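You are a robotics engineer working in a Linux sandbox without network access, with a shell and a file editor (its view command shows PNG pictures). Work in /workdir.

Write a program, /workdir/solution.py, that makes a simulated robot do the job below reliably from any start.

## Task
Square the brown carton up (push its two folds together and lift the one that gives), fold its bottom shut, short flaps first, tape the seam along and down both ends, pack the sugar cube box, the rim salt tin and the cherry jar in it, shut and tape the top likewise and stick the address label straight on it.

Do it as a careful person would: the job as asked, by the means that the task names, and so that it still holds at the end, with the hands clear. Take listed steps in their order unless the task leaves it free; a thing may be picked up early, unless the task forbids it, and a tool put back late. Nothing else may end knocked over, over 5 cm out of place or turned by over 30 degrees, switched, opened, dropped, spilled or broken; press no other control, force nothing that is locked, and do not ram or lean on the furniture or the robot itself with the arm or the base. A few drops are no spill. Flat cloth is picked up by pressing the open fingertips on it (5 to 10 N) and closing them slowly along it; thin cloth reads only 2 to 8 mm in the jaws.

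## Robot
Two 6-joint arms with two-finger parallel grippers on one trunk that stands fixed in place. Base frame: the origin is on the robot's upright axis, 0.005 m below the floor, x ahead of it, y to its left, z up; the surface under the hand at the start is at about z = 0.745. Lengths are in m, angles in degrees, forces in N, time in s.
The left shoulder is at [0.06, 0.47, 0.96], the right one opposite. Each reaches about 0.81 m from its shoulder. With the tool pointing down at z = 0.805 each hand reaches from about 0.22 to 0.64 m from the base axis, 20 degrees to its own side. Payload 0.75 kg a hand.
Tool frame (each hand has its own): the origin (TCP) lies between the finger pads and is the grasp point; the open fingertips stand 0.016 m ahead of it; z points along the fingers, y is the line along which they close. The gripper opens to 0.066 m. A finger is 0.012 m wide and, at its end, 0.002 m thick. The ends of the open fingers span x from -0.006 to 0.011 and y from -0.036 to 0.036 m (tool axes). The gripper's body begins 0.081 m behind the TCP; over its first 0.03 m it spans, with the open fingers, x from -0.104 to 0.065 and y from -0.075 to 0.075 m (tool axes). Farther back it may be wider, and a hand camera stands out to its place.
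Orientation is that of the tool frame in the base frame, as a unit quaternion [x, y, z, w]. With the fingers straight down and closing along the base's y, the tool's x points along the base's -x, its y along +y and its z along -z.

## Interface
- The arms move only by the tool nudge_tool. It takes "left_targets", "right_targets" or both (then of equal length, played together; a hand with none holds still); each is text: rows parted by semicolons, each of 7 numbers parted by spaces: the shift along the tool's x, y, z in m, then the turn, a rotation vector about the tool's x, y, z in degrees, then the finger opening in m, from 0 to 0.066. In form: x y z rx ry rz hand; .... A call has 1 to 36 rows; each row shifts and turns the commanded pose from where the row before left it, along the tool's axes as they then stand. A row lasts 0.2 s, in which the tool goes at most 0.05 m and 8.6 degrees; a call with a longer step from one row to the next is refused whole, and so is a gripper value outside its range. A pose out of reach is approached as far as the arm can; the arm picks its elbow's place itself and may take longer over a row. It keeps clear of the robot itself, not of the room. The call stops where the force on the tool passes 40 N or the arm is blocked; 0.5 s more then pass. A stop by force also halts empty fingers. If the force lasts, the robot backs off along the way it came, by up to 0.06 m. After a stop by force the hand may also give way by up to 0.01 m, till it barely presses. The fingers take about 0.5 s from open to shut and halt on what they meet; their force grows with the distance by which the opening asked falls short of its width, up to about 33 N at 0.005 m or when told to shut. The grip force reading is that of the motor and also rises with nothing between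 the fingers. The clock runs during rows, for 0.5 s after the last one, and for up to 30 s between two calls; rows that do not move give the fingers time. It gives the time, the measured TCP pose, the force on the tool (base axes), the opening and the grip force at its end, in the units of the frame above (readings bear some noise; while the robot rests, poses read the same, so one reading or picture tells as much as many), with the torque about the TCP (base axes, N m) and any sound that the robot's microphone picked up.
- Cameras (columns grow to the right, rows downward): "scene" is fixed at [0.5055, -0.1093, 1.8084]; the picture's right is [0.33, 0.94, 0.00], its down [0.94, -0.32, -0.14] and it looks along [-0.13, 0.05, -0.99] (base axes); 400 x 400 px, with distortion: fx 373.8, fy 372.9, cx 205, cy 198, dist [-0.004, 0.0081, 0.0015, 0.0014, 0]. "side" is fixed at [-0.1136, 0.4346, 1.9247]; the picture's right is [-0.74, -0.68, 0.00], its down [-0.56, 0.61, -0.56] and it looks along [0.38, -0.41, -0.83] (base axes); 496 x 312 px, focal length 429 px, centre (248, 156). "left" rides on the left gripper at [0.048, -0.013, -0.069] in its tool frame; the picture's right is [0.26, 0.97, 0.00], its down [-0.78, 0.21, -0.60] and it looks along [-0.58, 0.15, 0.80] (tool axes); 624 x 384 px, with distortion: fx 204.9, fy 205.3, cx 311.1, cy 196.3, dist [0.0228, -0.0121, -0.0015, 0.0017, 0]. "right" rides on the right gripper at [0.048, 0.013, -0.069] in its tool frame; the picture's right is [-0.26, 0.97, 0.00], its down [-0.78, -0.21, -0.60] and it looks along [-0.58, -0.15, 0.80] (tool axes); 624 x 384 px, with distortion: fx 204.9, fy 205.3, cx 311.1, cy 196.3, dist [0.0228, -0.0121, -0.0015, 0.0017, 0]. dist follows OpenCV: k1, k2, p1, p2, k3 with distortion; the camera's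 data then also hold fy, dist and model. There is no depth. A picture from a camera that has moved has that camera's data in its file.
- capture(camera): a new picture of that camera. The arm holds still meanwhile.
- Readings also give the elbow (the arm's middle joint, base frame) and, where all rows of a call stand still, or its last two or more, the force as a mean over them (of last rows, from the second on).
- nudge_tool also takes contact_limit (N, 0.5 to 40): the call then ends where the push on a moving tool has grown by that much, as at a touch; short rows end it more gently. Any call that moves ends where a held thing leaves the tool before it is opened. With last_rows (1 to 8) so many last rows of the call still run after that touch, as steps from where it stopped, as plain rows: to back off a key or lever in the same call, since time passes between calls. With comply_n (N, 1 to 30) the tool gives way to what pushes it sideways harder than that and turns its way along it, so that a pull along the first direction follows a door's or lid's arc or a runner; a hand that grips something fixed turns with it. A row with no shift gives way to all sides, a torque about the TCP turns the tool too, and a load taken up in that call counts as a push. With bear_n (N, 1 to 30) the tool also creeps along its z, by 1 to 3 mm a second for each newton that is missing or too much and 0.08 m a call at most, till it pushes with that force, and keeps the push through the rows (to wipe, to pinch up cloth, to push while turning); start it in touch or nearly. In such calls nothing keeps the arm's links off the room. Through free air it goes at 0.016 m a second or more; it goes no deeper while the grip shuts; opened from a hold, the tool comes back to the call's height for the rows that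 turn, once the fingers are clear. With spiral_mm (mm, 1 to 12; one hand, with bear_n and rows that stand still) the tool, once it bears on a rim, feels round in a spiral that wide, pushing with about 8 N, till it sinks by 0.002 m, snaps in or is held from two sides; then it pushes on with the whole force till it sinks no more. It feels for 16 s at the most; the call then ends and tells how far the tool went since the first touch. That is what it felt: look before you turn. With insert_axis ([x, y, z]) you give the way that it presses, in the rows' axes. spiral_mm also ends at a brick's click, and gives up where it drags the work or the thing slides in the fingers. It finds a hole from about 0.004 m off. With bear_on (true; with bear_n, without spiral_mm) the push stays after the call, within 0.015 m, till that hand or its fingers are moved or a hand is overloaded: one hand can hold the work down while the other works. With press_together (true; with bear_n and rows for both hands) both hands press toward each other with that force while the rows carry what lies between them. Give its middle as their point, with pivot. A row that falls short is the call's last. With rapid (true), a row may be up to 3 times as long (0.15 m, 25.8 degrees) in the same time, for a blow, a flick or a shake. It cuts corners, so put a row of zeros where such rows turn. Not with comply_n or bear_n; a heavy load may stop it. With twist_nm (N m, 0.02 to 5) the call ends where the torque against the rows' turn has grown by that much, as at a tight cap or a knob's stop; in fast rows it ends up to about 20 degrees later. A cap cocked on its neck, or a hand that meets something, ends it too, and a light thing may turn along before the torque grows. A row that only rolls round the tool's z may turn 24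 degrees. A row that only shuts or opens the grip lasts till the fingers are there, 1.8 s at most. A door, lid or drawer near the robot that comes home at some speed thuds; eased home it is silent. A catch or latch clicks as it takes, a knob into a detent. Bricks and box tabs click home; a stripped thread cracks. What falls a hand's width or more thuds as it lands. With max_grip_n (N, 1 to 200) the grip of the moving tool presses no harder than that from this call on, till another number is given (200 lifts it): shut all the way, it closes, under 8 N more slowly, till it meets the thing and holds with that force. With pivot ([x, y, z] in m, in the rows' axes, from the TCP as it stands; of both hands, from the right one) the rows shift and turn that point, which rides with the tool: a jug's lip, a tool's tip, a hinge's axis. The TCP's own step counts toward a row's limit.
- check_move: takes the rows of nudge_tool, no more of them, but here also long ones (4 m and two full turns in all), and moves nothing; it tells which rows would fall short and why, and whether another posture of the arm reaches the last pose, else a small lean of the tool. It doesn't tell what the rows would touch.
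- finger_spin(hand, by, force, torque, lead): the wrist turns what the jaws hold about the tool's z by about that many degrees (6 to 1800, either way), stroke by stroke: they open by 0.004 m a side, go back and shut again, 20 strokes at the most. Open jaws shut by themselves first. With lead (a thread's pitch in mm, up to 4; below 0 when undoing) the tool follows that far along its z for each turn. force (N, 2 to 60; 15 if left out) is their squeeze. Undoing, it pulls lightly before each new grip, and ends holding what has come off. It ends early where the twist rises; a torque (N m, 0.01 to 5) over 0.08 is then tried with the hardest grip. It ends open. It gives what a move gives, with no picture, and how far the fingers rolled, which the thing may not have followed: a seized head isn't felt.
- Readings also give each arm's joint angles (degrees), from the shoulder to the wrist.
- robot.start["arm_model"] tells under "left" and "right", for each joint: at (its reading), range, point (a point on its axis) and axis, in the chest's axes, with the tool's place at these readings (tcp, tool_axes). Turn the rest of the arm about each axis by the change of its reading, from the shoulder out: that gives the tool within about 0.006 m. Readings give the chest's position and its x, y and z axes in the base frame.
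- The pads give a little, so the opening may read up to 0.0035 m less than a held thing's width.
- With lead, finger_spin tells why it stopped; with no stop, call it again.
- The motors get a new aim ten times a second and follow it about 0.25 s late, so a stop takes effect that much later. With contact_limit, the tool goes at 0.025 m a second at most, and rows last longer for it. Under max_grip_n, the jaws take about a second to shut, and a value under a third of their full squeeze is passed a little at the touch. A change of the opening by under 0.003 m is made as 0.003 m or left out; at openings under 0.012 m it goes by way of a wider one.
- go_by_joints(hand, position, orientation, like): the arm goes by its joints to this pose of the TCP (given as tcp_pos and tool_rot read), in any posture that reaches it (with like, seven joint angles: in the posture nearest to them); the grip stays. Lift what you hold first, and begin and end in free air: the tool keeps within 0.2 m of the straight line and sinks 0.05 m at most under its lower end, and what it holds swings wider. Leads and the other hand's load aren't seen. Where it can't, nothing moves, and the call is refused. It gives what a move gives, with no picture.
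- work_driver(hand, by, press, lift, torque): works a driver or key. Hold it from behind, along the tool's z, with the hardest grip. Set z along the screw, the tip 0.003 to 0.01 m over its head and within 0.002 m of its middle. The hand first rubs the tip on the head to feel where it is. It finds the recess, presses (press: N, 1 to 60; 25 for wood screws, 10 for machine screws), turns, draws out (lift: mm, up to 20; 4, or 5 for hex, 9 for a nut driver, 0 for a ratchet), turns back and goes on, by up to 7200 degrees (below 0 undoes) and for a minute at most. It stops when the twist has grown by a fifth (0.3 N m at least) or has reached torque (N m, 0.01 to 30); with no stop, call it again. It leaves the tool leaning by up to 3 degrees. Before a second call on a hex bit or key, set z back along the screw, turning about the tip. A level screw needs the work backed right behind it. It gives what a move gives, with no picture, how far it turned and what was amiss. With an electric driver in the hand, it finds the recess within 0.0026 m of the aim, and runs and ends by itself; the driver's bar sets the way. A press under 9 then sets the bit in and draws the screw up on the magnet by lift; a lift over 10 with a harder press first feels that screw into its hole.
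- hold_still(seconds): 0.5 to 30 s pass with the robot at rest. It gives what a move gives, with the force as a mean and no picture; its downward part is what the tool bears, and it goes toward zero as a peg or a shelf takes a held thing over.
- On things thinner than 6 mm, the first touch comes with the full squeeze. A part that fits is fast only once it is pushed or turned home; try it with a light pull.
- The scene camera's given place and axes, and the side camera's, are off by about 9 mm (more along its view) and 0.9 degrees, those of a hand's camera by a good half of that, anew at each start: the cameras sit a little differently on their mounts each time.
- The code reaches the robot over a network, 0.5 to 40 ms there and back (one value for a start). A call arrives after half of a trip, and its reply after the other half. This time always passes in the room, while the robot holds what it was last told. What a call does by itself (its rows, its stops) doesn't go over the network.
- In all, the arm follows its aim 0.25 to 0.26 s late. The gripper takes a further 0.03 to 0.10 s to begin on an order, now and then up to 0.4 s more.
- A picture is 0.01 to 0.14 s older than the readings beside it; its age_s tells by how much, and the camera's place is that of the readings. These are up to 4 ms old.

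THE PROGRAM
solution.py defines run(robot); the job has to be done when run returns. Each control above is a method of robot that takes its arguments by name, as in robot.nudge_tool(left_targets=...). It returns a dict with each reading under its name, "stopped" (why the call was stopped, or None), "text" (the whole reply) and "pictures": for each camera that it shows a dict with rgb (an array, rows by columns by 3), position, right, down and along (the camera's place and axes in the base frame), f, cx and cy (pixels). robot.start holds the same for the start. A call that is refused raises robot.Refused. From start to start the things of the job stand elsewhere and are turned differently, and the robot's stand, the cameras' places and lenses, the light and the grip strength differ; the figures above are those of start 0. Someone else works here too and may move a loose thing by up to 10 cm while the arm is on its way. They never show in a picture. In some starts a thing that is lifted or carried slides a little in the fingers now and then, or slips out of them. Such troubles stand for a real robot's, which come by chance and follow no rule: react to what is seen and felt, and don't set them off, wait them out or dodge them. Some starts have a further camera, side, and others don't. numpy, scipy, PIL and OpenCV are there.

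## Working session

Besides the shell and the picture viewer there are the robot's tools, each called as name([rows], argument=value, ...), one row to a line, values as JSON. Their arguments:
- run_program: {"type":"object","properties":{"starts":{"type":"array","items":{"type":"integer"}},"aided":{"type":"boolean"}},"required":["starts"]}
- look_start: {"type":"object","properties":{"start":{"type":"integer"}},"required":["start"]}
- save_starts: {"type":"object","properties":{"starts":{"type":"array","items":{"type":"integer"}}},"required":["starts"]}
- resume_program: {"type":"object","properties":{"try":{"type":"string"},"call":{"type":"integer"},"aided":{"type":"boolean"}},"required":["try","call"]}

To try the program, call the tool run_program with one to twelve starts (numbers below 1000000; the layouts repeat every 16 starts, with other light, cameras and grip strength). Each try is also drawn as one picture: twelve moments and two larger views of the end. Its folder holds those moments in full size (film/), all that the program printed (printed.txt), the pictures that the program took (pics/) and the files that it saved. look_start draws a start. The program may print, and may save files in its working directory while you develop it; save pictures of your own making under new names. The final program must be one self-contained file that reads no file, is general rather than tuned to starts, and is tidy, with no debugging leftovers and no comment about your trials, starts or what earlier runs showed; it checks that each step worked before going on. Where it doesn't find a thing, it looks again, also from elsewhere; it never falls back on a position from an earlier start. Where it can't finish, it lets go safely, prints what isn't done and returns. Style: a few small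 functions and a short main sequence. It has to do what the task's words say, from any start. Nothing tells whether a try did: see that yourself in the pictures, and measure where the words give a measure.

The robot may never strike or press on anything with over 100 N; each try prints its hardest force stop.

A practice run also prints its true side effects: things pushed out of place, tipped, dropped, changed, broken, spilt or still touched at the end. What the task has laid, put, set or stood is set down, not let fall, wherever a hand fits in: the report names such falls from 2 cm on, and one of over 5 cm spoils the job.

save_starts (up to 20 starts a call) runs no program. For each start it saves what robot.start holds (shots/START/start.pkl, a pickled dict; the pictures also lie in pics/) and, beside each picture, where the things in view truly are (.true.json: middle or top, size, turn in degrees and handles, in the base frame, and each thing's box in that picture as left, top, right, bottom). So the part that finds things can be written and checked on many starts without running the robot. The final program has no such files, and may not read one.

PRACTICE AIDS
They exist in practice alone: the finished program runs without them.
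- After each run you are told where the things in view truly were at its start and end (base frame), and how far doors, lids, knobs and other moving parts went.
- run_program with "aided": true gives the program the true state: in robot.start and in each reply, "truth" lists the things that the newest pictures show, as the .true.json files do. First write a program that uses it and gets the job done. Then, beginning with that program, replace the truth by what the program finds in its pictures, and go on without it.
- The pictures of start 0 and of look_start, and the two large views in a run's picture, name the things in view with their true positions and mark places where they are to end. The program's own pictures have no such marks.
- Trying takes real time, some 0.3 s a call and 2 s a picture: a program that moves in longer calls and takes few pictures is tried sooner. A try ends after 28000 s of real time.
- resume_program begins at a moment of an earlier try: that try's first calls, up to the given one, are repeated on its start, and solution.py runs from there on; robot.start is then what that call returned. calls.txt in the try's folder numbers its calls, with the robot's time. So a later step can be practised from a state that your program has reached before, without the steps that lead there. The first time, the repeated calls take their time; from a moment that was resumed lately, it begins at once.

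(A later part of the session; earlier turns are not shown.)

```bash
cd /workdir && cat src/40_carton.py src/45_flaps.py src/70_label.py
```

```text
# ---------------------------------------------------------------- squaring and turning the carton

ACROSS, ASLANT = (-82, -74, -90, -66, -98), (-48, -56, -40, -60, -64)


def at_left_fold(flat, dip, z, lean=0):
    return flat @ shift(0, 0.125, z) @ turn(Y, -lean) @ tips((0, 0, 0), -90, dip)


def at_left_wall(flat, angle):
    """The fingertips on their way up the left wall when that has risen by an angle, the far one leading at first."""
    height, dip, lead = (np.interp(angle, (52, 70, 90, 116), row)
                         for row in ((0.014, 0.045, 0.078, 0.078), (73, 51, 42, 36), (1, 0.4, 0, 0)))
    point = (0.012, 0.119, 0.0035) + height * heading(-90, -angle) + 0.005 * heading(90, angle - 90)
    return flat @ shift(*point) @ turn(Y, -28 * lead) @ tips((0, 0, 0), -90, dip, 35 * lead) @ shift(y=-0.015)


def astride_fold(flat, angle, inward=0.0, swivel=80):
    """The hand with one finger against the right fold and one over the top wall, when the fold is open by an angle.

    While the carton is nearly flat the hand swivels, so that the finger's hard side pushes rather than its pad.
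    Later it tilts the other finger clear, so that the corner does not wedge between the two."""
    swivel, tilt = np.interp(angle, (25, 55), (swivel, 0)), np.interp(angle, (50, 76, 108, 120), (12, 19, 19, 13))
    cos, sin, _ = heading(angle)
    under = min(0.002 - 0.0035 * sin, (0.01 * cos - 0.0035) / sin)
    y = -0.12 - (0.17 - inward) * cos + under - 0.0067 * np.sin(np.radians(swivel))
    return flat @ tips((0, y, max((0.17 - inward) * sin - 0.006, 0.003)), 90 - swivel, 90 - tilt, 90) @ shift(y=OPEN / 2)


def meet_folds(rig, flat, gap, swivel, dip=77, lean=0):
    """Sets the left fingers down at a gap from the flat carton's left fold and pushes it nearly there.

    Gives the pose in which it would touch them."""
    left, right = rig.arms
    left.grip, right.grip = 0.03 - 0.0008 * lean, OPEN
    stops = [at_left_fold(flat @ shift(y=gap), dip, z, lean) for z in (0.03, 0.012, 0)]
    meets = [astride_fold(flat @ shift(0, y, z), 2, 0, swivel)
             for y, z in ((-0.014, 0.025), (-0.014, 0.006), (-0.014, 0), (gap - 0.009, 0))]
    rig.enter({left: stops, right: meets})
    rig.move({left: stops[1:2], right: meets[1:2]}, step=0.007)
    for arm in rig.arms:
        rig.touch_table(arm)
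    rig.move({right: meets[2:]}, step=0.007)
    return flat @ shift(y=gap)


def slide_flat(rig, flat, end, gap, lean, dip, x):
    """Slides the flat carton over the table, held lightly by its folds."""
    left, right = rig.arms
    rig.fill(apply(flat.pose @ shift(y=gap - 0.009 - AMPLE), flat.points[flat.points[:, 1] > 0]))
    for share in (0.5, 1):
        rig.fill(apply(between(flat.pose, end, share), 0.92 * flat.points))
    start, end = meet_folds(rig, flat.pose @ shift(x), gap, 0, dip, lean), end @ shift(x)
    rig.feel({left: -1e-6 * start[:3, 1], right: 0.002 * start[:3, 1]}, 14, 0.003)
    rig.move({left: [at_left_fold(end, 77, 0.0015)], right: [end @ inverse(start) @ right.aim]}, step=0.005, degrees=2)
    rig.move({right: [astride_fold(end, 4, -0.015, 0)]}, step=0.006)


def lift_fold(rig, flat):
    """Pushes the flat carton's folds together, ever harder, and lifts the right one till it gives. Gives the effort."""
    left, right = rig.arms

    def reach(*stages):
        rig.move({right: [astride_fold(flat, *stage) for stage in stages]}, step=0.004)
        return np.linalg.norm(apply(left.pose, (0, 0, 0.016)) - apply(right.pose, (0, -OPEN / 2, 0.008)))

    width = reach((2, 0.012))
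    for effort in (1, 1.35, 1.7, 2):
        if reach((8, 0.025 * effort), (14, 0.025 * effort), (22, 0.015 * effort), (32, 0.01 * effort)) < width - 0.005:
            return effort
    reach((3, 0.008), (3, -0.015))
    raise Failed("the fold did not give")


def bend_past_square(rig, flat):
    """Leans the walls over as far as they go, so that they spring back to square."""
    left, right = rig.arms
    rig.fill(apply(flat @ shift(y=0.119) @ turn(X, 45), grid(span(UNFOLDED, 0.035), np.arange(0.02, 0.171, 0.025), [0])))
    rig.bear(right, 6)
    rig.move({left: [left.aim @ shift(z=-0.02), flat @ tips((0, 0.27, 0.2), -90, 40)]}, step=0.02)
    rig.move({right: [astride_fold(flat, angle) for angle in (120, 126, 132, 137, 137, 137)]}, step=0.008)
    right.push = np.zeros(3)
    back = [astride_fold(flat @ shift(z=0.0004 * (135 - angle)), angle) for angle in range(135, 84, -10)]
    rig.move({right: back}, step=0.008)


def open_flat(rig, flat, x, away):
    """Opens the flat carton into a square tube, which slides `away` to the right meanwhile. Gives the tube's pose."""
    left, right = rig.arms
    flat = meet_folds(rig, flat @ shift(x), 0.009, 80)
    end = flat @ shift(y=-away)
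    rig.fill(apply(flat @ shift(-x), grid((-UNFOLDED, UNFOLDED), np.linspace(-0.25, 0.05, 7), (0.01, 0.06, 0.11))))
    rig.stand(apply(end @ shift(-x), ring(0.07, 0, count=4)))
    effort = lift_fold(rig, flat)
    rig.move({left: [flat @ turn(Y, -lean, (-0.015, 0, 0)) @ at_left_fold(np.eye(4), 77, 0) for lean in (0, 28)],
              right: [astride_fold(flat, *stage) for stage in ((44, 0.006 * effort), (50, 0.005 * effort))]},
             step=0.006, degrees=3.5)
    for angle, lead in zip(range(52, 117, 8), (0, 3, 5, 5, 5, 5, 4, 2, 0)):
        stage = between(flat, end, (angle - 52) / 64)
        goals = {left: at_left_wall(stage, angle), right: astride_fold(stage, angle + lead)}
        rig.move({arm: [shift(*arm.lag[:2]) @ goal] for arm, goal in goals.items()}, step=0.007, degrees=3.5)
    bend_past_square(rig, end)
    return end @ shift(-x) @ turn(Z, -90)


def lay_out(cell):
    """Brings the flat carton to where both hands have room to open it. Gives the way to open it there."""
    flat, things, aways = cell.carton, cell.besides(cell.carton), (0.03, 0.06, 0.09, 0.12)

    def holds(end):
        return itertools.product([flat], [end], (0.009, 0.035, 0.06, 0.09), (0, 15, 28), (77, 98), (0, -0.035, 0.035))

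    def open_the_carton(rig, end, away):
        open_flat(rig, end, 0, away)
        rig.also(slide_flat, holds(end))

    for least in (0.006, 0.001, -0.003, -0.006):
        cell.locate(flat)
        way = possible(cell, open_flat, itertools.product([flat.pose], (0, -0.025, 0.025), aways), things, least)
        if way:
            return way
        end, _ = make_room(cell, open_the_carton, itertools.product(work_places(flat, (5, 15, -5)), aways[1:3]))
        perform(cell, slide_flat, holds(end), things)
        flat.pose = end
    raise Failed("the flat carton does not slide")


def square_up(cell):
    """Opens the flat carton into a tube that lies on its side."""
    flat = cell.carton
    tube = cell.locate(Carton(open_flat(cell, *lay_out(cell)), 90, UNFOLDED, UNFOLDED), flat)
    require(tube is not flat and abs(tube.skew) < 22, "the carton did not open")


def carry(rig, holds, frames, grips, squeeze):
    """Presses the carton between the hands and takes it through some frames, taking up at the second what it has given.

    `holds` gives the hands' routes at a gap from it."""
    left, right = rig.arms
    left.grip, right.grip = grips
    rig.enter(holds(frames, 0.024))
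    gap, free = 0.007, np.inf
    for frame, count in zip(frames, (21, 7)):
        along = frame[:3, 0]
        rig.move(holds([frame], gap), step=0.007, degrees=4)
        free = rig.feel({left: 0.001 * along, right: -0.001 * along}, count, squeeze, free)
        gap = (right.aim - holds([frame], 0)[right][0])[:3, 3] @ along
    rig.move(holds(frames[2:], gap), step=0.007, degrees=4)
    rig.move(holds(frames[-1:], 0.028), step=0.007)


def roll_over(rig, carton, goal, spot, high, aside, level=45):
    """Lifts the carton between the fingertips, rolls it over a little aside of `goal` and sets it down as that.

    The end walls are held at a spot (y, z). Both hands roll with the carton; the left is level at the roll so named."""
    left, right = rig.arms
    rig.stand(apply(goal.pose, goal.corners * 0.6))
    rolls = [Carton(shift(y=aside) @ goal.pose, angle, *carton.ends) for angle in np.linspace(carton.roll, goal.roll, 13)]
    stages = [(carton, 0), (carton, 0.012), (carton, high), (rolls[0], high),
              *((stage, 0.018) for stage in (*rolls, goal)), (goal, -0.001)]
    frames = [shift(z=lift) @ stage.frame for stage, lift in stages]
    for frame in (between(*frames[2:4], 0.5), *frames[3:]):
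        rig.fill(apply(frame @ inverse(carton.stance), carton.points), 0.004)

    def holds(frames, gap):
        half = np.array([LONG + gap, 0.0008 * carton.skew, 0])
        middle = np.r_[np.radians(carton.skew) * spot[0], spot]
        rolled = [frame @ tips(middle + half, 180, 0, 180) for frame in frames]
        return {left: [tips(apply(frame, middle - half), yaw_of(frame), 8, roll_of(frame @ turn(X, -level)))
                       for frame in frames],
                right: [pose @ turn(Y, -8 * pose[2, 0], (0, 0, 0.016)) for pose in rolled]}

    carry(rig, holds, frames, *((0, 0.022), 0.0075) if SHUT in carton.ends else ((0, OPEN), 0.0065))


def slide(rig, carton, end, corner, dip, aslant):
    """Slides the standing carton over the table, held by its end walls, or by two corners once it is upright."""
    left, right = rig.arms
    route = [between(carton.pose, end, share) for share in np.linspace(0, 1, 5)]
    rig.stand(apply(end, carton.corners * 0.6))
    rig.fill(np.vstack([apply(pose, carton.points) for pose in route[1:]]))
    diagonal = turn(Z, -np.degrees(np.arctan2(corner * WIDE, LONG)))

    def by_walls(frames, gap):
        return {left: [frame @ tips((-LONG - gap, 0, 0.03), 0, dip) for frame in frames],
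                right: [frame @ tips((LONG + gap + 0.006, 0, 0.03), 0, 112) for frame in frames]}

    def by_corners(frames, gap):
        def astride(yaw, dip):
            point = (-LONG, corner * WIDE, 0.03) + OPEN / 2 * heading(corner * (yaw - 90))
            return shift(-gap) @ inverse(diagonal) @ tips(point, -corner * yaw, dip)

        return {left: [frame @ astride(aslant, dip) for frame in frames],
                right: [frame @ turn(Z, 180) @ astride(aslant, 57 - aslant / 2) for frame in frames]}

    middles = [shift(z=carton.stance[2, 3]) @ pose for pose in route]
    if carton.ends[0] == SHUT:
        carry(rig, by_corners, [middle @ diagonal for middle in middles], (OPEN, OPEN), 0.008)
    else:
        carry(rig, by_walls, middles, (0, OPEN), 0.007 if SHUT in carton.ends else 0.0035)


def work_places(carton, yaws):
    """Places for the carton between the two arms, the handiest first."""
    return around(place(0.38, -0.18, carton.pose[2, 3], yaws[0]), np.arange(-0.06, 0.13, 0.02), span(0.125, 0.025),
                  np.subtract(yaws, yaws[0]))


def stand_on_end(cell):
    """Stands the tube up with its bottom flaps on top."""
    def stand_it_up(rig, carton, goal, *way):
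        room_to_crease(rig, goal)
        roll_over(rig, carton, goal, *way)

    carton = cell.carton
    goals = [Carton(pose, 0, *carton.ends) for pose in work_places(carton, ACROSS)]
    way = make_room(cell, stand_it_up, itertools.product([carton], goals, [(0.012, 0.03)], (0.02, 0.09), (0, -0.05)))
    roll_over(cell, *way)
    require(cell.locate(way[1], carton) is way[1], "the carton did not roll over")


def which_side(cell, carton):
    """Tells on which side a taped carton lies, by where the tape comes down its left end wall."""
    view = next(view for view in cell.views if view.camera.arm is cell.left)
    tail = grid([-LONG], span(0.012, 0.006), (0.03, 0.038, 0.046))

    def warmth(lying):
        return np.nansum((sample(view.tone, view.project(apply(lying.frame, tail))) - view.camera.card) @ WARM)

    other = Carton(carton.pose @ shift(y=(UNFOLDED - SHUT) * np.sign(carton.roll)), -carton.roll, *carton.ends)
    return max(carton, other, key=warmth)


def turn_upright(cell):
    """Rolls the carton over onto its taped bottom."""
    def ways(carton):
        return [(carton, Carton(carton.pose, 180 * side, *carton.ends), (0, -0.017), 0.02, aside, level * side)
                for level, aside, side in itertools.product((90, 145), (0, -0.04), (1, -1)) if side * carton.roll >= 0]

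    def turn_it_over(rig, carton):
        room_to_crease(rig, Carton(carton.pose, 0, SHUT, UNFOLDED))
        rig.also(roll_over, ways(carton))

    if cell.carton.roll:
        cell.carton = which_side(cell, cell.carton)
    carton = bring_carton(cell, ACROSS, turn_it_over)
    _, goal, *_ = perform(cell, roll_over, ways(carton), cell.besides(carton))
    carton = cell.locate(*(Carton(goal.pose, roll, *goal.ends) for roll in (0, 90)))
    require(not carton.roll and not cell.shows(TAPED), "the carton did not roll over")
    cell.carton = Carton(carton.pose, 0, SHUT, UNFOLDED)


# ---------------------------------------------------------------- folding the flaps

def on_flap(inward, angle, reach, along, gap):
    """A point a gap outside the flap that folds along `inward`, when that is folded by an angle."""
    cos, sin = np.cos(np.radians(angle)), np.sin(np.radians(angle))
    hinge = -inward * (0.122, 0.087, 0) + Z * (0.056 if inward[1] else 0.0515) + along * np.abs(np.cross(Z, inward))
    return hinge + reach * (sin * inward + cos * Z) + gap * (sin * Z - cos * inward)


def crease_short_flaps(rig, frame, fold, roll):
    """Folds both short flaps in by an angle and lets them spring back. With a roll, the right hand pushes with a pad."""
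    left, right = rig.arms
    left.grip, right.grip = OPEN, 0.05 if roll else 0.0

    def left_tips(angle, gap):
        return tips(on_flap(X, angle, 0.064, 0, gap + 0.003), 0, np.interp(angle, (0, 30, 70), (3, 21, 55)))

    def right_tips(angle, gap):
        side = 0.002 if roll else np.interp(angle, (0, 90), (0.012, 0.003))
        reach = np.interp(angle, (0, 60), (0.068, 0.061))
        return shift(-right.grip / 2) @ tips(on_flap(-X, angle, reach, 0, gap + side), 0, 90, roll)

    def routes(stages):
        return {left: [frame @ left_tips(*stage) for stage in stages],
                right: [frame @ right_tips(*stage) for stage in stages]}

    folding = routes([(0, 0.022), *((angle, 0) for angle in range(0, fold + 1, 10))])
    rig.enter(folding)
    rig.move(folding, step=0.008)
    rig.move(routes([(angle, 0) for angle in range(fold, fold // 3, -12)]), step=0.008)
    rig.move({left: [shift(z=0.01) @ left.aim @ shift(z=-0.06)], right: [shift(z=0.07) @ right.aim]}, step=0.02)


def press_front_flap(rig, frame, along):
    """Presses the front flap down with the right hand, which begins at some place along it and ends clear of the left."""
    def press(angle, gap=0.002):
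        reach, aside = np.interp(angle, (40, 70), (0.071, 0.062)), np.interp(angle, (70, 80), (along, 0.05))
        return frame @ tips(on_flap(Y, angle, reach, aside, gap), 90, np.interp(angle, (0, 60, 80, 90), (45, 60, 60, 80)))

    right, route = rig.right, [press(0, 0.04), *map(press, range(0, 91, 10))]
    right.grip = 0.03
    rig.enter({right: route}, frame[2, 3] + 0.19)
    rig.move({right: route})


def press_back_flap(rig, frame):
    """Presses the back flap down with the left hand, which stays astride the seam and relieves the right."""
    left = rig.left
    route = [frame @ tips(on_flap(-Y, angle, 0.065, -0.048, gap), -28, 40) @ shift(y=-0.034)
             for angle, gap in ((25, 0.03), *((angle, 0.004) for angle in range(30, 91, 10)))]
    left.grip = OPEN
    rig.enter({left: route}, frame[2, 3] + 0.19)
    rig.move({left: route})
    rig.bear(left, 8)
    rig.rise(rig.right)


def fold_long_flaps(rig, frame):
    """Folds the long flaps over the short ones, which the right hand holds down meanwhile."""
    left, right = rig.arms
    pinch = [frame @ shift(x, 0.087, 0.056) @ turn(X, angle) @ tips([0, 0, 0.06], 0, 12)
             for x, angle in ((-0.17, 0), *((-0.09, angle) for angle in range(0, 71, 10)))]
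    wedge = [frame @ shift(0.065, y, z) @ turn(X, 30) @ tips([0, 0, 0], 0, 51, -90) @ shift(y=0.019)
             for y, z in ((0.027, 0.19), (0.027, 0.047), (0.013, 0.097), (0.013, 0.19))]
    left.grip, right.grip = 0.05, 0.036
    rig.enter({left: pinch}, frame[2, 3] + 0.1)
    rig.move({left: pinch[1:2]})
    rig.jaws(left, 0)
    rig.holds(left, 0.0005, 0.008, "flap")
    rig.enter({right: wedge}, frame[2, 3] + 0.19)
    rig.move({right: wedge[1:2]})
    rig.move({left: pinch[1:6]}, step=0.008, degrees=4)
    rig.move({right: wedge[2:]})
    rig.move({left: pinch[6:]}, step=0.008, degrees=4)
    press_front_flap(rig, frame, -0.07)
    rig.jaws(left, 0.02)
    rig.move({left: [left.aim @ shift(z=-0.07)]})
    press_back_flap(rig, frame)


def bring_carton(cell, yaws, work):
    """Slides the carton to the handiest place at one of these angles with room for some work on it, unless it has that.

    If one slide does not get it there, it is taken half of the way first."""
    carton = cell.carton

    def ways(end, share):
        return [(carton, between(carton.pose, end, share), corner, dip, aslant)
                for corner in (1, -1) for dip, aslant in ((9, 45), (35, 45), (9, 25), (30, 25), (45, 30), (45, 18))]

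    def work_on_the_carton(rig, end, share):
        rig.fill(apply(end, carton.points))
        work(rig, carton.at(end))
        rig.also(slide, ways(end, share))

    for least, worth in ((0.005, (0.015, 5)), (0.001, (0.008, 3)), *[(-0.003, (0.004, 2))] * 3):
        turned = min(yaws) - 6 < yaw_of(carton.pose) < max(yaws) + 6
        if turned and possible(cell, work, [(carton,)], cell.besides(carton), least):
            return carton
        try:
            end, share = make_room(cell, work_on_the_carton, itertools.product(work_places(carton, yaws), [1]))
        except Cramped:
            end, share = make_room(cell, work_on_the_carton, itertools.product(work_places(carton, yaws), [0.5]))
        if np.any(np.greater(apart(carton.pose, end), worth)):
            _, carton.pose, *_ = perform(cell, slide, ways(end, share), cell.besides(carton))
            cell.locate(carton)
        elif least < 0:
            return carton
    raise Cramped("the carton does not slide to where there is room")


def creasings(carton):
    """The options for each pass over the short flaps. An untaped carton gets a gentle one first."""
    passes = ((30, (90, -90)), (110, [0]))[SHUT in carton.ends:]
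    return [[(carton.frame, fold, roll) for roll in rolls] for fold, rolls in passes]


def room_to_crease(rig, carton):
    """Counts the room for creasing a carton that may come to stand a little turned."""
    for yaw in (4, -4):
        for options in creasings(carton.at(carton.pose @ turn(Z, yaw)))[::-1]:
            rig.also(crease_short_flaps, options)


def crease(cell):
    """Folds the short flaps at the carton's upper end."""
    carton = cell.carton
    for i in range(len(creasings(carton))):
        if not possible(cell, crease_short_flaps, creasings(carton)[i], cell.besides(carton), -0.001):
            bring_carton(cell, ACROSS, room_to_crease)
        perform(cell, crease_short_flaps, creasings(carton)[i], cell.besides(carton))
        cell.locate(carton)


def tapings(carton):
    return itertools.product([carton.frame], (118, 106), (0, 15, 30))


def room_to_tape(rig, *way):
    """Counts the room for taping with a gun that may droop in the fingers."""
    for droop in (18, 0):
        hold_gun(rig.right, inverse(GUN_GRASP) @ turn(Y, droop, GUN_PADS))
        run_tape(rig, *way)


def place_for_taping(cell):
    """Brings the carton to where it can be shut, and taped even if the shutting shifts it a little."""
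    def close(rig, carton):
        fold_long_flaps(rig, carton.frame)
        for stray in (np.eye(4), place(0.004, 0.012, 0, 4)):
            room_to_tape(rig, carton.frame @ stray, 106, 15)

    bring_carton(cell, ASLANT, close)


def shut(cell):
    """Folds the long flaps down; the left hand stays on them."""
    carton = cell.carton
    fold_long_flaps(cell, carton.frame)
    cell.locate(Carton(carton.pose, 0, carton.ends[0], SHUT), arms=[cell.right])


def flaps_down(left):
    """Whether the left hand bears on flaps that lie flat."""
    return left.push.any() and -0.012 < left.lag[2] < 0.009


def tape(cell):
    """Tapes the seam. Unless the flaps are held down where that can be done, the carton is first placed and shut anew."""
    carton, gun = cell.carton, cell.things["gun"]
    if not (flaps_down(cell.left) and possible(cell, room_to_tape, tapings(carton), cell.besides(carton, gun), -0.004)):
        cell.let_go(cell.left)
        cell.locate(carton)
        if cell.shows(TAPED):
            return
        place_for_taping(cell)
        press_front_flap(cell, carton.frame, 0.05)
        press_back_flap(cell, carton.frame)
        cell.locate(carton, arms=[cell.right])
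        require(flaps_down(cell.left), "the flaps do not go down")
    put_right(cell, gun, shove_gun, topplings, [cell.right])
    free(cell, gun, take_gun, lambda moved: [(moved,)])
    take_gun(cell, gun)
    perform(cell, run_tape, tapings(carton), cell.besides(carton, gun))
    cell.put_back(cell.right)
    cell.locate(carton)
    require(cell.shows(TAPED), "the tape is not on the seam")


# ---------------------------------------------------------------- the label

LABEL = shift(-0.01, 0.04, SHUT)
LABELLED = [(*border(-0.067, 0.047, 0.002, 0.078, SHUT, 0.006), -WARM, 0.2)] * 2


def stick_label(rig, feeder, carton, roll):
    """Peels the label off its feeder with the left hand, and dabs it down on the carton with the right."""
    left, right = rig.arms
    pinch, spot = tips([-0.04, 0, 0.073], 0, 20, roll), carton.frame @ LABEL
    lay = [spot @ tips([x, 0, z], 0, 20, roll) for x, z in ((-0.02, 0.1), (-0.02, 0.055), (-0.034, 0.03), (-0.039, 0.012))]

    def dab(x):
        press = spot @ tips([x, 0, 0], 180, 80)
        rig.move({right: [shift(z=0.015) @ right.aim, shift(z=0.015) @ press, press]}, step=0.008)
        rig.bear(right, 8)
        rig.bear(right, 0)

    left.grip, right.grip = OPEN, 0.04
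    rig.enter({left: [feeder.pose @ tips([-0.06, 0, 0.19], 0, 55, roll)]})
    rig.confirm(left, feeder)
    left.grip = 0.024
    approach = [feeder.pose @ shift(z=z) @ pinch @ shift(z=-back) for z, back in ((0.03, 0.05), (0, 0.04), (0, 0))]
    rig.enter({left: approach + lay}, feeder.pose[2, 3] + 0.24)
    for pose in approach[1:]:
        rig.move({left: [pose]}, step=0.008)
        rig.avoid(left, carton)
    rig.jaws(left, 0)
    peel = (0, 0.015), (-0.02, 0.03), (-0.03, 0.08), (-0.03, 0.14)
    rig.move({left: [feeder.pose @ shift(x, 0, z) @ pinch for x, z in peel]}, step=0.006)
    rig.enter({right: [spot @ tips([x, 0, z], 180, 80) for x, z in ((0.09, 0.06), (0.047, 0), (-0.05, 0))]})
    rig.move({left: lay[:1]}, step=0.02)
    rig.move({left: lay[1:]}, step=0.006)
    for x in (0.047, 0.033, 0.019):
        dab(x)
    rig.jaws(left, 0.012)
    rig.move({left: [spot @ tips([x, 0, z], 0, 20, roll) for x, z in ((-0.08, 0.014), (-0.16, 0.05))]}, step=0.007)
    for x in (0.005, -0.009, -0.023, -0.037, -0.051):
        dab(x)
    rig.rise(left, right)


def label(cell):
    def ways(carton):
        return [(feeder, carton, roll) for roll in (90, -90)]

    def room_to_label(rig, carton):
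        rig.also(stick_label, ways(carton), [thing for thing in rig.things if thing is not feeder])

    feeder = cell.things["feeder"]
    if not cell.shows(LABELLED):
        carton = bring_carton(cell, ASLANT, room_to_label)
        perform(cell, stick_label, ways(carton), cell.besides(feeder, carton))
        cell.locate(carton)
        require(cell.shows(LABELLED), "the label is not in its place")
```

```bash
cd /workdir && grep -c "OK" tmp/o.txt; grep -c FAIL tmp/o.txt; rm -rf tmp/src_c20; cp -r src tmp/src_c20; cat src/*.py > solution.py && python3 -c "import solution" && (python3 -m pyflakes solution.py 2>&1 | head); md5sum solution.py
```

```text
22
0
python3.13: No module named pyflakes
d44f3882aaecf9f43fc585e283a978e0  solution.py
```

run_program(starts=[295,296,297,298,299,300,301,302,303,304,305,306])

```text
start 295: the program ran to its end; ended at 1650 s after 835 calls; force stops 0; side effects: none; picture: runs/148_start295/film.png
truly, at the start (base frame, m): brown carton middle [0.26, -0.151, 0.734], turned -95.0 degrees; sugar cube box middle [0.337, 0.034, 0.749], turned 32.0 degrees; brown carton inside top [0.211, -0.146, 0.821], turned -95.0 degrees; rim salt tin middle [0.329, 0.149, 0.749], turned 19.0 degrees; cherry jar middle [0.441, -0.05, 0.762], turned -137.0 degrees; address label middle [0.537, 0.08, 0.808], turned -132.0 degrees; brown carton front top flap middle [0.359, -0.16, 0.734], turned to 0.0 degrees (shut 90.0, open 0.0); brown carton left top flap middle [0.358, -0.125, 0.741], turned to 0.0 degrees (shut 90.0, open 0.0); brown carton back top flap middle [0.343, -0.329, 0.744], turned to 0.0 degrees (shut 90.0, open 0.0); brown carton left wall middle [0.264, -0.116, 0.741], turned to 2.0 degrees (shut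 90.0, open 0.0); brown carton back wall middle [0.244, -0.32, 0.744], turned to 178.0 degrees (shut 90.0, open 0.0); brown carton left bottom flap middle [0.169, -0.107, 0.741], turned to 0.0 degrees (shut 90.0, open 0.0); brown carton back bottom flap middle [0.146, -0.311, 0.744], turned to 0.0 degrees (shut 90.0, open 0.0); label feeder middle [0.556, 0.062, 0.77], turned -132.0 degrees; leaflet middle [0.642, -0.434, 0.865], turned -106.0 degrees
truly, at the end (base frame, m): brown carton middle [0.465, -0.123, 0.79], turned -51.0 degrees; sugar cube box middle [0.396, -0.18, 0.757], turned -52.0 degrees; brown carton inside top [0.397, -0.178, 0.74], turned -51.0 degrees; rim salt tin middle [0.344, -0.11, 0.757], turned 88.0 degrees; cherry jar middle [0.445, -0.241, 0.77], turned 22.0 degrees; address label middle [0.421, -0.142, 0.847], turned -142.0 degrees; brown carton right top flap middle [0.445, -0.236, 0.842], turned to 90.0 degrees (shut 90.0, open 0.0); brown carton back top flap middle [0.36, -0.201, 0.845], turned to 90.1 degrees (shut 90.0, open 0.0); brown carton right wall middle [0.471, -0.271, 0.79], turned to 91.7 degrees (shut 90.0, open 0.0); brown carton back wall middle [0.326, -0.228, 0.79], turned to 88.3 degrees (shut 90.0, open 0.0)
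truly, parts that move: brown carton front top flap turns from 90 (shut) to 0 (open) degrees: 0 at the start, -0.8 to 90.3 on the way, 90.3 at the end; brown carton left top flap turns from 90 (shut) to 0 (open) degrees: 0 at the start, 0 to 104.9 on the way, 90 at the end; brown carton back top flap turns from 90 (shut) to 0 (open) degrees: 0 at the start, -0.1 to 90.3 on the way, 90.1 at the end; brown carton left wall turns from 90 (shut) to 0 (open) degrees: 2 at the start, 2 to 135 on the way, 91.7 at the end; brown carton back wall turns from 90 (shut) to 0 (open) degrees: 178 at the start, 45 to 178 on the way, 88.3 at the end; brown carton left bottom flap turns from 90 (shut) to 0 (open) degrees: 0 at the start, 0 to 107.8 on the way, 89.7 at the end; brown carton back bottom flap turns from 90 (shut) to 0 (open) degrees: 0 at the start, 0 to 90.3 on the way, 90 at the end; brown carton front bottom flap turns from 90 (shut) to 0 (open) degrees: 0 at the start, 0 to 90.3 on the way, 90 at the end

start 296: the program ran to its end; ended at 1392 s after 718 calls; force stops 0; side effects: none; picture: runs/148_start296/film.png
truly, at the start (base frame, m): brown carton middle [0.444, -0.218, 0.743], turned -76.0 degrees; sugar cube box middle [0.275, 0.048, 0.759], turned 111.0 degrees; brown carton inside top [0.396, -0.23, 0.83], turned -76.0 degrees; rim salt tin middle [0.368, 0.016, 0.759], turned 179.0 degrees; cherry jar middle [0.333, 0.168, 0.772], turned -142.0 degrees; address label middle [0.481, 0.074, 0.817], turned -76.0 degrees; label feeder middle [0.506, 0.08, 0.779], turned -76.0 degrees; brown carton back bottom flap middle [0.389, -0.407, 0.753], turned to 0.0 degrees (shut 90.0, open 0.0); brown carton front bottom flap middle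 [0.348, -0.242, 0.743], turned to 0.0 degrees (shut 90.0, open 0.0); brown carton back wall middle [0.485, -0.383, 0.753], turned to 178.0 degrees (shut 90.0, open 0.0); brown carton left bottom flap middle [0.344, -0.207, 0.75], turned to 0.0 degrees (shut 90.0, open 0.0); brown carton left wall middle [0.436, -0.184, 0.75], turned to 2.0 degrees (shut 90.0, open 0.0); brown carton right bottom flap middle [0.401, -0.44, 0.746], turned to -0.0 degrees (shut 90.0, open 0.0); brown carton right wall middle [0.493, -0.417, 0.746], turned to 2.0 degrees (shut 90.0, open 0.0); brown carton back top flap middle [0.581, -0.36, 0.753], turned to 0.0 degrees (shut 90.0, open 0.0); brown carton front top flap middle [0.54, -0.195, 0.743], turned to 0.0 degrees (shut 90.0, open 0.0)
truly, at the end (base frame, m): brown carton middle [0.452, -0.149, 0.799], turned -47.0 degrees; sugar cube box middle [0.394, -0.208, 0.766], turned -48.0 degrees; brown carton inside top [0.388, -0.207, 0.749], turned -47.0 degrees; rim salt tin middle [0.337, -0.141, 0.766], turned -23.0 degrees; cherry jar middle [0.445, -0.267, 0.779], turned 108.0 degrees; address label middle [0.408, -0.165, 0.857], turned -136.0 degrees; brown carton right top flap middle [0.44, -0.262, 0.851], turned to 89.9 degrees (shut 90.0, open 0.0); brown carton right wall middle [0.468, -0.295, 0.799], turned to 92.0 degrees (shut 90.0, open 0.0); red tape gun middle [0.566, -0.638, 0.771], turned 24.0 degrees; brown carton back top flap middle [0.352, -0.233, 0.855], turned to 90.1 degrees (shut 90.0, open 0.0); brown carton front top flap middle [0.42, -0.178, 0.855], turned to 90.2 degrees (shut 90.0, open 0.0)
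truly, parts that move: brown carton back bottom flap turns from 90 (shut) to 0 (open) degrees: 0 at the start, -0.4 to 90.3 on the way, 90 at the end; brown carton front bottom flap turns from 90 (shut) to 0 (open) degrees: 0 at the start, -0.2 to 90.3 on the way, 90 at the end; brown carton back wall turns from 90 (shut) to 0 (open) degrees: 178 at the start, 45 to 178 on the way, 88 at the end; brown carton left bottom flap turns from 90 (shut) to 0 (open) degrees: 0 at the start, 0 to 106.7 on the way, 89.7 at the end; brown carton left wall turns from 90 (shut) to 0 (open) degrees: 2 at the start, 2 to 135 on the way, 92 at the end; brown carton right bottom flap turns from 90 (shut) to 0 (open) degrees: -0 at the start, -0 to 107.3 on the way, 89.7 at the end; brown carton right wall turns from 90 (shut) to 0 (open) degrees: 2 at the start, 2 to 135 on the way, 92 at the end; brown carton back top flap turns from 90 (shut) to 0 (open) degrees: 0 at the start, -0.1 to 90.3 on the way, 90.1 at the end

start 297: the program ran to its end; ended at 1422 s after 710 calls; force stops 0; side effects: none; picture: runs/148_start297/film.png
truly, at the start (base frame, m): brown carton middle [0.25, -0.17, 0.739], turned -92.0 degrees; sugar cube box middle [0.351, 0.035, 0.754], turned -36.0 degrees; brown carton inside top [0.201, -0.169, 0.826], turned -92.0 degrees; rim salt tin middle [0.323, 0.247, 0.754], turned 69.0 degrees; cherry jar middle [0.349, 0.159, 0.767], turned 45.0 degrees; address label middle [0.489, 0.055, 0.812], turned -91.0 degrees; brown carton back top flap middle [0.344, -0.343, 0.749], turned to 0.0 degrees (shut 90.0, open 0.0); brown carton front top flap middle [0.349, -0.173, 0.739], turned to 0.0 degrees (shut 90.0, open 0.0);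 leaflet middle [0.689, -0.253, 0.87], turned -96.0 degrees; brown carton left top flap middle [0.346, -0.138, 0.746], turned to 0.0 degrees (shut 90.0, open 0.0); label feeder middle [0.515, 0.055, 0.775], turned -91.0 degrees; brown carton back wall middle [0.245, -0.34, 0.749], turned to 178.0 degrees (shut 90.0, open 0.0); brown carton left wall middle [0.251, -0.135, 0.746], turned to 2.0 degrees (shut 90.0, open 0.0); brown carton back bottom flap middle [0.147, -0.337, 0.749], turned to 0.0 degrees (shut 90.0, open 0.0); brown carton left bottom flap middle [0.156, -0.133, 0.746], turned to 0.0 degrees (shut 90.0, open 0.0); red tape gun middle [0.318, -0.632, 0.766], turned -10.0 degrees
truly, at the end (base frame, m): brown carton middle [0.458, -0.13, 0.795], turned -54.0 degrees; sugar cube box middle [0.392, -0.185, 0.761], turned -54.0 degrees; brown carton inside top [0.388, -0.181, 0.745], turned -54.0 degrees; rim salt tin middle [0.34, -0.112, 0.762], turned 47.0 degrees; cherry jar middle [0.437, -0.248, 0.775], turned -68.0 degrees; address label middle [0.41, -0.146, 0.852], turned -143.0 degrees; brown carton right top flap middle [0.434, -0.242, 0.846], turned to 90.0 degrees (shut 90.0, open 0.0); brown carton back top flap middle [0.35, -0.203, 0.85], turned to 90.1 degrees (shut 90.0, open 0.0); red tape gun middle [0.323, -0.63, 0.766], turned -12.0 degrees; brown carton back wall middle [0.315, -0.228, 0.795], turned to 88.3 degrees (shut 90.0, open 0.0); brown carton right wall middle [0.458, -0.277, 0.795], turned to 91.7 degrees (shut 90.0, open 0.0)
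truly, parts that move: brown carton back top flap turns from 90 (shut) to 0 (open) degrees: 0 at the start, 0 to 90.3 on the way, 90.1 at the end; brown carton front top flap turns from 90 (shut) to 0 (open) degrees: 0 at the start, -0.6 to 90.3 on the way, 90.3 at the end; brown carton left top flap turns from 90 (shut) to 0 (open) degrees: 0 at the start, 0 to 105.1 on the way, 90 at the end; brown carton back wall turns from 90 (shut) to 0 (open) degrees: 178 at the start, 45 to 178 on the way, 88.3 at the end; brown carton left wall turns from 90 (shut) to 0 (open) degrees: 2 at the start, 2 to 135 on the way, 91.7 at the end; brown carton back bottom flap turns from 90 (shut) to 0 (open) degrees: 0 at the start, 0 to 90.3 on the way, 90 at the end; brown carton left bottom flap turns from 90 (shut) to 0 (open) degrees: 0 at the start, 0 to 104.6 on the way, 89.7 at the end; brown carton front bottom flap turns from 90 (shut) to 0 (open) degrees: 0 at the start, -0.1 to 90.3 on the way, 90 at the end

start 298: the program ran to its end; ended at 1504 s after 735 calls; force stops 0; side effects: none; picture: runs/148_start298/film.png
truly, at the start (base frame, m): brown carton middle [0.295, -0.142, 0.737], turned -73.0 degrees; sugar cube box middle [0.253, 0.182, 0.752], turned -98.0 degrees; brown carton inside top [0.248, -0.157, 0.824], turned -73.0 degrees; rim salt tin middle [0.28, 0.069, 0.752], turned -123.0 degrees; cherry jar middle [0.341, 0.259, 0.765], turned -133.0 degrees; address label middle [0.433, 0.078, 0.811], turned -85.0 degrees; label feeder middle [0.459, 0.081, 0.773], turned -85.0 degrees; brown carton left wall middle [0.285, -0.108, 0.744], turned to 2.0 degrees (shut 90.0, open 0.0); brown carton left top flap middle [0.375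, -0.08, 0.744], turned to 0.0 degrees (shut 90.0, open 0.0); brown carton front top flap middle [0.389, -0.112, 0.737], turned to 0.0 degrees (shut 90.0, open 0.0); brown carton left bottom flap middle [0.194, -0.137, 0.744], turned to 0.0 degrees (shut 90.0, open 0.0); brown carton front bottom flap middle [0.201, -0.171, 0.737], turned to 0.0 degrees (shut 90.0, open 0.0); brown carton back wall middle [0.346, -0.304, 0.747], turned to 178.0 degrees (shut 90.0, open 0.0); brown carton back top flap middle [0.44, -0.275, 0.747], turned to 0.0 degrees (shut 90.0, open 0.0); brown carton back bottom flap middle [0.251, -0.333, 0.747], turned to 0.0 degrees (shut 90.0, open 0.0); brown carton right wall middle [0.356, -0.338, 0.74], turned to 2.0 degrees (shut 90.0, open 0.0)
truly, at the end (base frame, m): brown carton middle [0.462, -0.128, 0.793], turned -52.0 degrees; sugar cube box middle [0.396, -0.182, 0.76], turned 127.0 degrees; brown carton inside top [0.394, -0.181, 0.743], turned -52.0 degrees; rim salt tin middle [0.344, -0.108, 0.76], turned -86.0 degrees; cherry jar middle [0.44, -0.243, 0.773], turned 24.0 degrees; address label middle [0.418, -0.147, 0.85], turned -144.0 degrees; brown carton right top flap middle [0.442, -0.24, 0.845], turned to 89.9 degrees (shut 90.0, open 0.0); red tape gun middle [0.445, -0.585, 0.764], turned -3.0 degrees; brown carton back top flap middle [0.356, -0.203, 0.849], turned to 90.1 degrees (shut 90.0, open 0.0); brown carton right wall middle [0.467, -0.275, 0.793], turned to 91.9 degrees (shut 90.0, open 0.0); brown carton front top flap middle [0.428, -0.154, 0.848], turned to 90.2 degrees (shut 90.0, open 0.0); brown carton back wall middle [0.322, -0.23, 0.793], turned to 88.1 degrees (shut 90.0, open 0.0)
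truly, parts that move: brown carton left wall turns from 90 (shut) to 0 (open) degrees: 2 at the start, 2 to 135 on the way, 91.9 at the end; brown carton left top flap turns from 90 (shut) to 0 (open) degrees: 0 at the start, 0 to 105.2 on the way, 89.9 at the end; brown carton front top flap turns from 90 (shut) to 0 (open) degrees: 0 at the start, -0.6 to 90.3 on the way, 90.2 at the end; brown carton left bottom flap turns from 90 (shut) to 0 (open) degrees: 0 at the start, 0 to 107.2 on the way, 89.7 at the end; brown carton front bottom flap turns from 90 (shut) to 0 (open) degrees: 0 at the start, 0 to 90.3 on the way, 90 at the end; brown carton back wall turns from 90 (shut) to 0 (open) degrees: 178 at the start, 45 to 178 on the way, 88.1 at the end; brown carton back top flap turns from 90 (shut) to 0 (open) degrees: 0 at the start, 0 to 90.3 on the way, 90.1 at the end; brown carton back bottom flap turns from 90 (shut) to 0 (open) degrees: 0 at the start, 0 to 90.3 on the way, 90 at the end

start 299: the program ran to its end; ended at 1458 s after 744 calls; force stops 0; side effects: none; picture: runs/148_start299/film.png
truly, at the start (base frame, m): brown carton middle [0.422, -0.202, 0.751], turned -116.0 degrees; sugar cube box middle [0.411, 0.032, 0.766], turned 36.0 degrees; brown carton inside top [0.377, -0.18, 0.838], turned -116.0 degrees; rim salt tin middle [0.476, 0.147, 0.766], turned 161.0 degrees; cherry jar middle [0.373, 0.178, 0.779], turned -94.0 degrees; address label middle [0.576, 0.119, 0.825], turned -118.0 degrees; brown carton left wall middle [0.437, -0.17, 0.758], turned to 2.0 degrees (shut 90.0, open 0.0); brown carton front top flap middle [0.511, -0.244, 0.751], turned to 0.0 degrees (shut 90.0, open 0.0);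 brown carton left top flap middle [0.523, -0.211, 0.758], turned to 0.0 degrees (shut 90.0, open 0.0); brown carton back wall middle [0.349, -0.355, 0.761], turned to 178.0 degrees (shut 90.0, open 0.0); brown carton back top flap middle [0.438, -0.398, 0.761], turned to 0.0 degrees (shut 90.0, open 0.0); brown carton front bottom flap middle [0.333, -0.159, 0.751], turned to 0.0 degrees (shut 90.0, open 0.0); brown carton left bottom flap middle [0.352, -0.129, 0.758], turned to 0.0 degrees (shut 90.0, open 0.0); brown carton back bottom flap middle [0.26, -0.313, 0.761], turned to 0.0 degrees (shut 90.0, open 0.0); brown carton right bottom flap middle [0.248, -0.346, 0.754], turned to -0.0 degrees (shut 90.0, open 0.0); leaflet middle [0.663, -0.452, 0.882], turned -105.0 degrees
truly, at the end (base frame, m): brown carton middle [0.477, -0.126, 0.807], turned -55.0 degrees; brown carton inside top [0.406, -0.177, 0.757], turned -55.0 degrees; rim salt tin middle [0.359, -0.113, 0.774], turned -102.0 degrees; cherry jar middle [0.455, -0.244, 0.787], turned -147.0 degrees; address label middle [0.429, -0.14, 0.865], turned -145.0 degrees; brown carton right top flap middle [0.451, -0.237, 0.859], turned to 89.9 degrees (shut 90.0, open 0.0); brown carton back top flap middle [0.367, -0.197, 0.863], turned to 90.1 degrees (shut 90.0, open 0.0); red tape gun middle [0.318, -0.633, 0.778], turned 2.0 degrees; brown carton right wall middle [0.475, -0.274, 0.807], turned to 92.0 degrees (shut 90.0, open 0.0); brown carton back wall middle [0.332, -0.222, 0.807], turned to 88.0 degrees (shut 90.0, open 0.0)
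truly, parts that move: brown carton left wall turns from 90 (shut) to 0 (open) degrees: 2 at the start, 2 to 135 on the way, 92 at the end; brown carton front top flap turns from 90 (shut) to 0 (open) degrees: 0 at the start, -0.5 to 90.3 on the way, 90.2 at the end; brown carton left top flap turns from 90 (shut) to 0 (open) degrees: 0 at the start, 0 to 107.1 on the way, 89.9 at the end; brown carton back wall turns from 90 (shut) to 0 (open) degrees: 178 at the start, 45 to 178 on the way, 88 at the end; brown carton back top flap turns from 90 (shut) to 0 (open) degrees: 0 at the start, -0.5 to 90.3 on the way, 90.1 at the end; brown carton front bottom flap turns from 90 (shut) to 0 (open) degrees: 0 at the start, 0 to 90.3 on the way, 90 at the end; brown carton left bottom flap turns from 90 (shut) to 0 (open) degrees: 0 at the start, 0 to 108.2 on the way, 89.7 at the end; brown carton back bottom flap turns from 90 (shut) to 0 (open) degrees: 0 at the start, 0 to 90.3 on the way, 90 at the end

start 300: the program ran to its end; ended at 1599 s after 825 calls; force stops 0; side effects: none; picture: runs/148_start300/film.png
truly, at the start (base frame, m): brown carton middle [0.382, -0.264, 0.734], turned -102.0 degrees; sugar cube box middle [0.381, 0.129, 0.749], turned -148.0 degrees; brown carton inside top [0.334, -0.254, 0.821], turned -102.0 degrees; rim salt tin middle [0.513, 0.12, 0.749], turned 7.0 degrees; cherry jar middle [0.453, 0.032, 0.762], turned 77.0 degrees; address label middle [0.54, -0.016, 0.807], turned -102.0 degrees; brown carton back wall middle [0.348, -0.431, 0.744], turned to 178.0 degrees (shut 90.0, open 0.0); brown carton back top flap middle [0.445, -0.451, 0.744], turned to 0.0 degrees (shut 90.0, open 0.0);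 brown carton left wall middle [0.389, -0.23, 0.741], turned to 2.0 degrees (shut 90.0, open 0.0); brown carton front top flap middle [0.479, -0.284, 0.734], turned to 0.0 degrees (shut 90.0, open 0.0); brown carton right wall middle [0.341, -0.465, 0.737], turned to 2.0 degrees (shut 90.0, open 0.0); brown carton left top flap middle [0.482, -0.249, 0.741], turned to 0.0 degrees (shut 90.0, open 0.0); brown carton back bottom flap middle [0.251, -0.411, 0.744], turned to 0.0 degrees (shut 90.0, open 0.0); brown carton front bottom flap middle [0.285, -0.244, 0.734], turned to 0.0 degrees (shut 90.0, open 0.0); brown carton left bottom flap middle [0.296, -0.211, 0.741], turned to 0.0 degrees (shut 90.0, open 0.0); label feeder middle [0.566, -0.021, 0.77], turned -102.0 degrees
truly, at the end (base frame, m): brown carton middle [0.43, -0.145, 0.79], turned -47.0 degrees; sugar cube box middle [0.37, -0.202, 0.756], turned 133.0 degrees; brown carton inside top [0.366, -0.205, 0.74], turned -47.0 degrees; rim salt tin middle [0.313, -0.14, 0.756], turned 171.0 degrees; cherry jar middle [0.424, -0.26, 0.769], turned 27.0 degrees; address label middle [0.387, -0.166, 0.847], turned -135.0 degrees; brown carton right top flap middle [0.419, -0.259, 0.842], turned to 89.8 degrees (shut 90.0, open 0.0); brown carton back top flap middle [0.331, -0.23, 0.845], turned to 90.1 degrees (shut 90.0, open 0.0); brown carton right wall middle [0.448, -0.292, 0.79], turned to 91.8 degrees (shut 90.0, open 0.0); brown carton back wall middle [0.299, -0.26, 0.79], turned to 88.2 degrees (shut 90.0, open 0.0); brown carton front top flap middle [0.398, -0.175, 0.845], turned to 90.1 degrees (shut 90.0, open 0.0)
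truly, parts that move: brown carton back wall turns from 90 (shut) to 0 (open) degrees: 178 at the start, 45 to 178 on the way, 88.2 at the end; brown carton back top flap turns from 90 (shut) to 0 (open) degrees: 0 at the start, -0.2 to 90.3 on the way, 90.1 at the end; brown carton left wall turns from 90 (shut) to 0 (open) degrees: 2 at the start, 2 to 135 on the way, 91.8 at the end; brown carton front top flap turns from 90 (shut) to 0 (open) degrees: 0 at the start, -0.7 to 90.3 on the way, 90.1 at the end; brown carton right wall turns from 90 (shut) to 0 (open) degrees: 2 at the start, 2 to 135 on the way, 91.8 at the end; brown carton left top flap turns from 90 (shut) to 0 (open) degrees: 0 at the start, 0 to 104.7 on the way, 89.8 at the end; brown carton back bottom flap turns from 90 (shut) to 0 (open) degrees: 0 at the start, -0.2 to 90.3 on the way, 90 at the end; brown carton front bottom flap turns from 90 (shut) to 0 (open) degrees: 0 at the start, -0.1 to 90.3 on the way, 90 at the end

start 301: the program ran to its end; ended at 2227 s after 1210 calls; force stops 36, the hardest at 40 N; side effects: none; picture: runs/148_start301/film.png
truly, at the start (base frame, m): brown carton middle [0.393, -0.155, 0.747], turned -94.0 degrees; sugar cube box middle [0.305, 0.097, 0.762], turned -94.0 degrees; brown carton inside top [0.344, -0.152, 0.834], turned -94.0 degrees; rim salt tin middle [0.392, 0.02, 0.762], turned 4.0 degrees; cherry jar middle [0.341, 0.19, 0.775], turned -159.0 degrees; address label middle [0.516, 0.113, 0.821], turned -94.0 degrees; label feeder middle [0.542, 0.111, 0.783], turned -94.0 degrees; brown carton left bottom flap middle [0.301, -0.113, 0.754], turned to 0.0 degrees (shut 90.0, open 0.0); brown carton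 front bottom flap middle [0.295, -0.148, 0.747], turned to 0.0 degrees (shut 90.0, open 0.0); brown carton left wall middle [0.396, -0.12, 0.754], turned to 2.0 degrees (shut 90.0, open 0.0); brown carton back bottom flap middle [0.283, -0.318, 0.757], turned to 0.0 degrees (shut 90.0, open 0.0); brown carton left top flap middle [0.49, -0.126, 0.754], turned to 0.0 degrees (shut 90.0, open 0.0); brown carton back wall middle [0.382, -0.324, 0.757], turned to 178.0 degrees (shut 90.0, open 0.0); brown carton front top flap middle [0.492, -0.161, 0.747], turned to 0.0 degrees (shut 90.0, open 0.0); brown carton back top flap middle [0.48, -0.331, 0.757], turned to 0.0 degrees (shut 90.0, open 0.0)
truly, at the end (base frame, m): brown carton middle [0.483, -0.125, 0.803], turned -54.0 degrees; sugar cube box middle [0.421, -0.178, 0.77], turned -56.0 degrees; brown carton inside top [0.413, -0.176, 0.753], turned -54.0 degrees; rim salt tin middle [0.37, -0.111, 0.77], turned 132.0 degrees; cherry jar middle [0.463, -0.24, 0.783], turned 118.0 degrees; address label middle [0.438, -0.138, 0.861], turned -144.0 degrees; brown carton right top flap middle [0.458, -0.237, 0.855], turned to 89.8 degrees (shut 90.0, open 0.0); brown carton back top flap middle [0.375, -0.197, 0.859], turned to 89.1 degrees (shut 90.0, open 0.0); red tape gun middle [0.381, -0.591, 0.774], turned 4.0 degrees; brown carton right wall middle [0.482, -0.273, 0.803], turned to 91.4 degrees (shut 90.0, open 0.0); brown carton back wall middle [0.339, -0.223, 0.803], turned to 88.6 degrees (shut 90.0, open 0.0)
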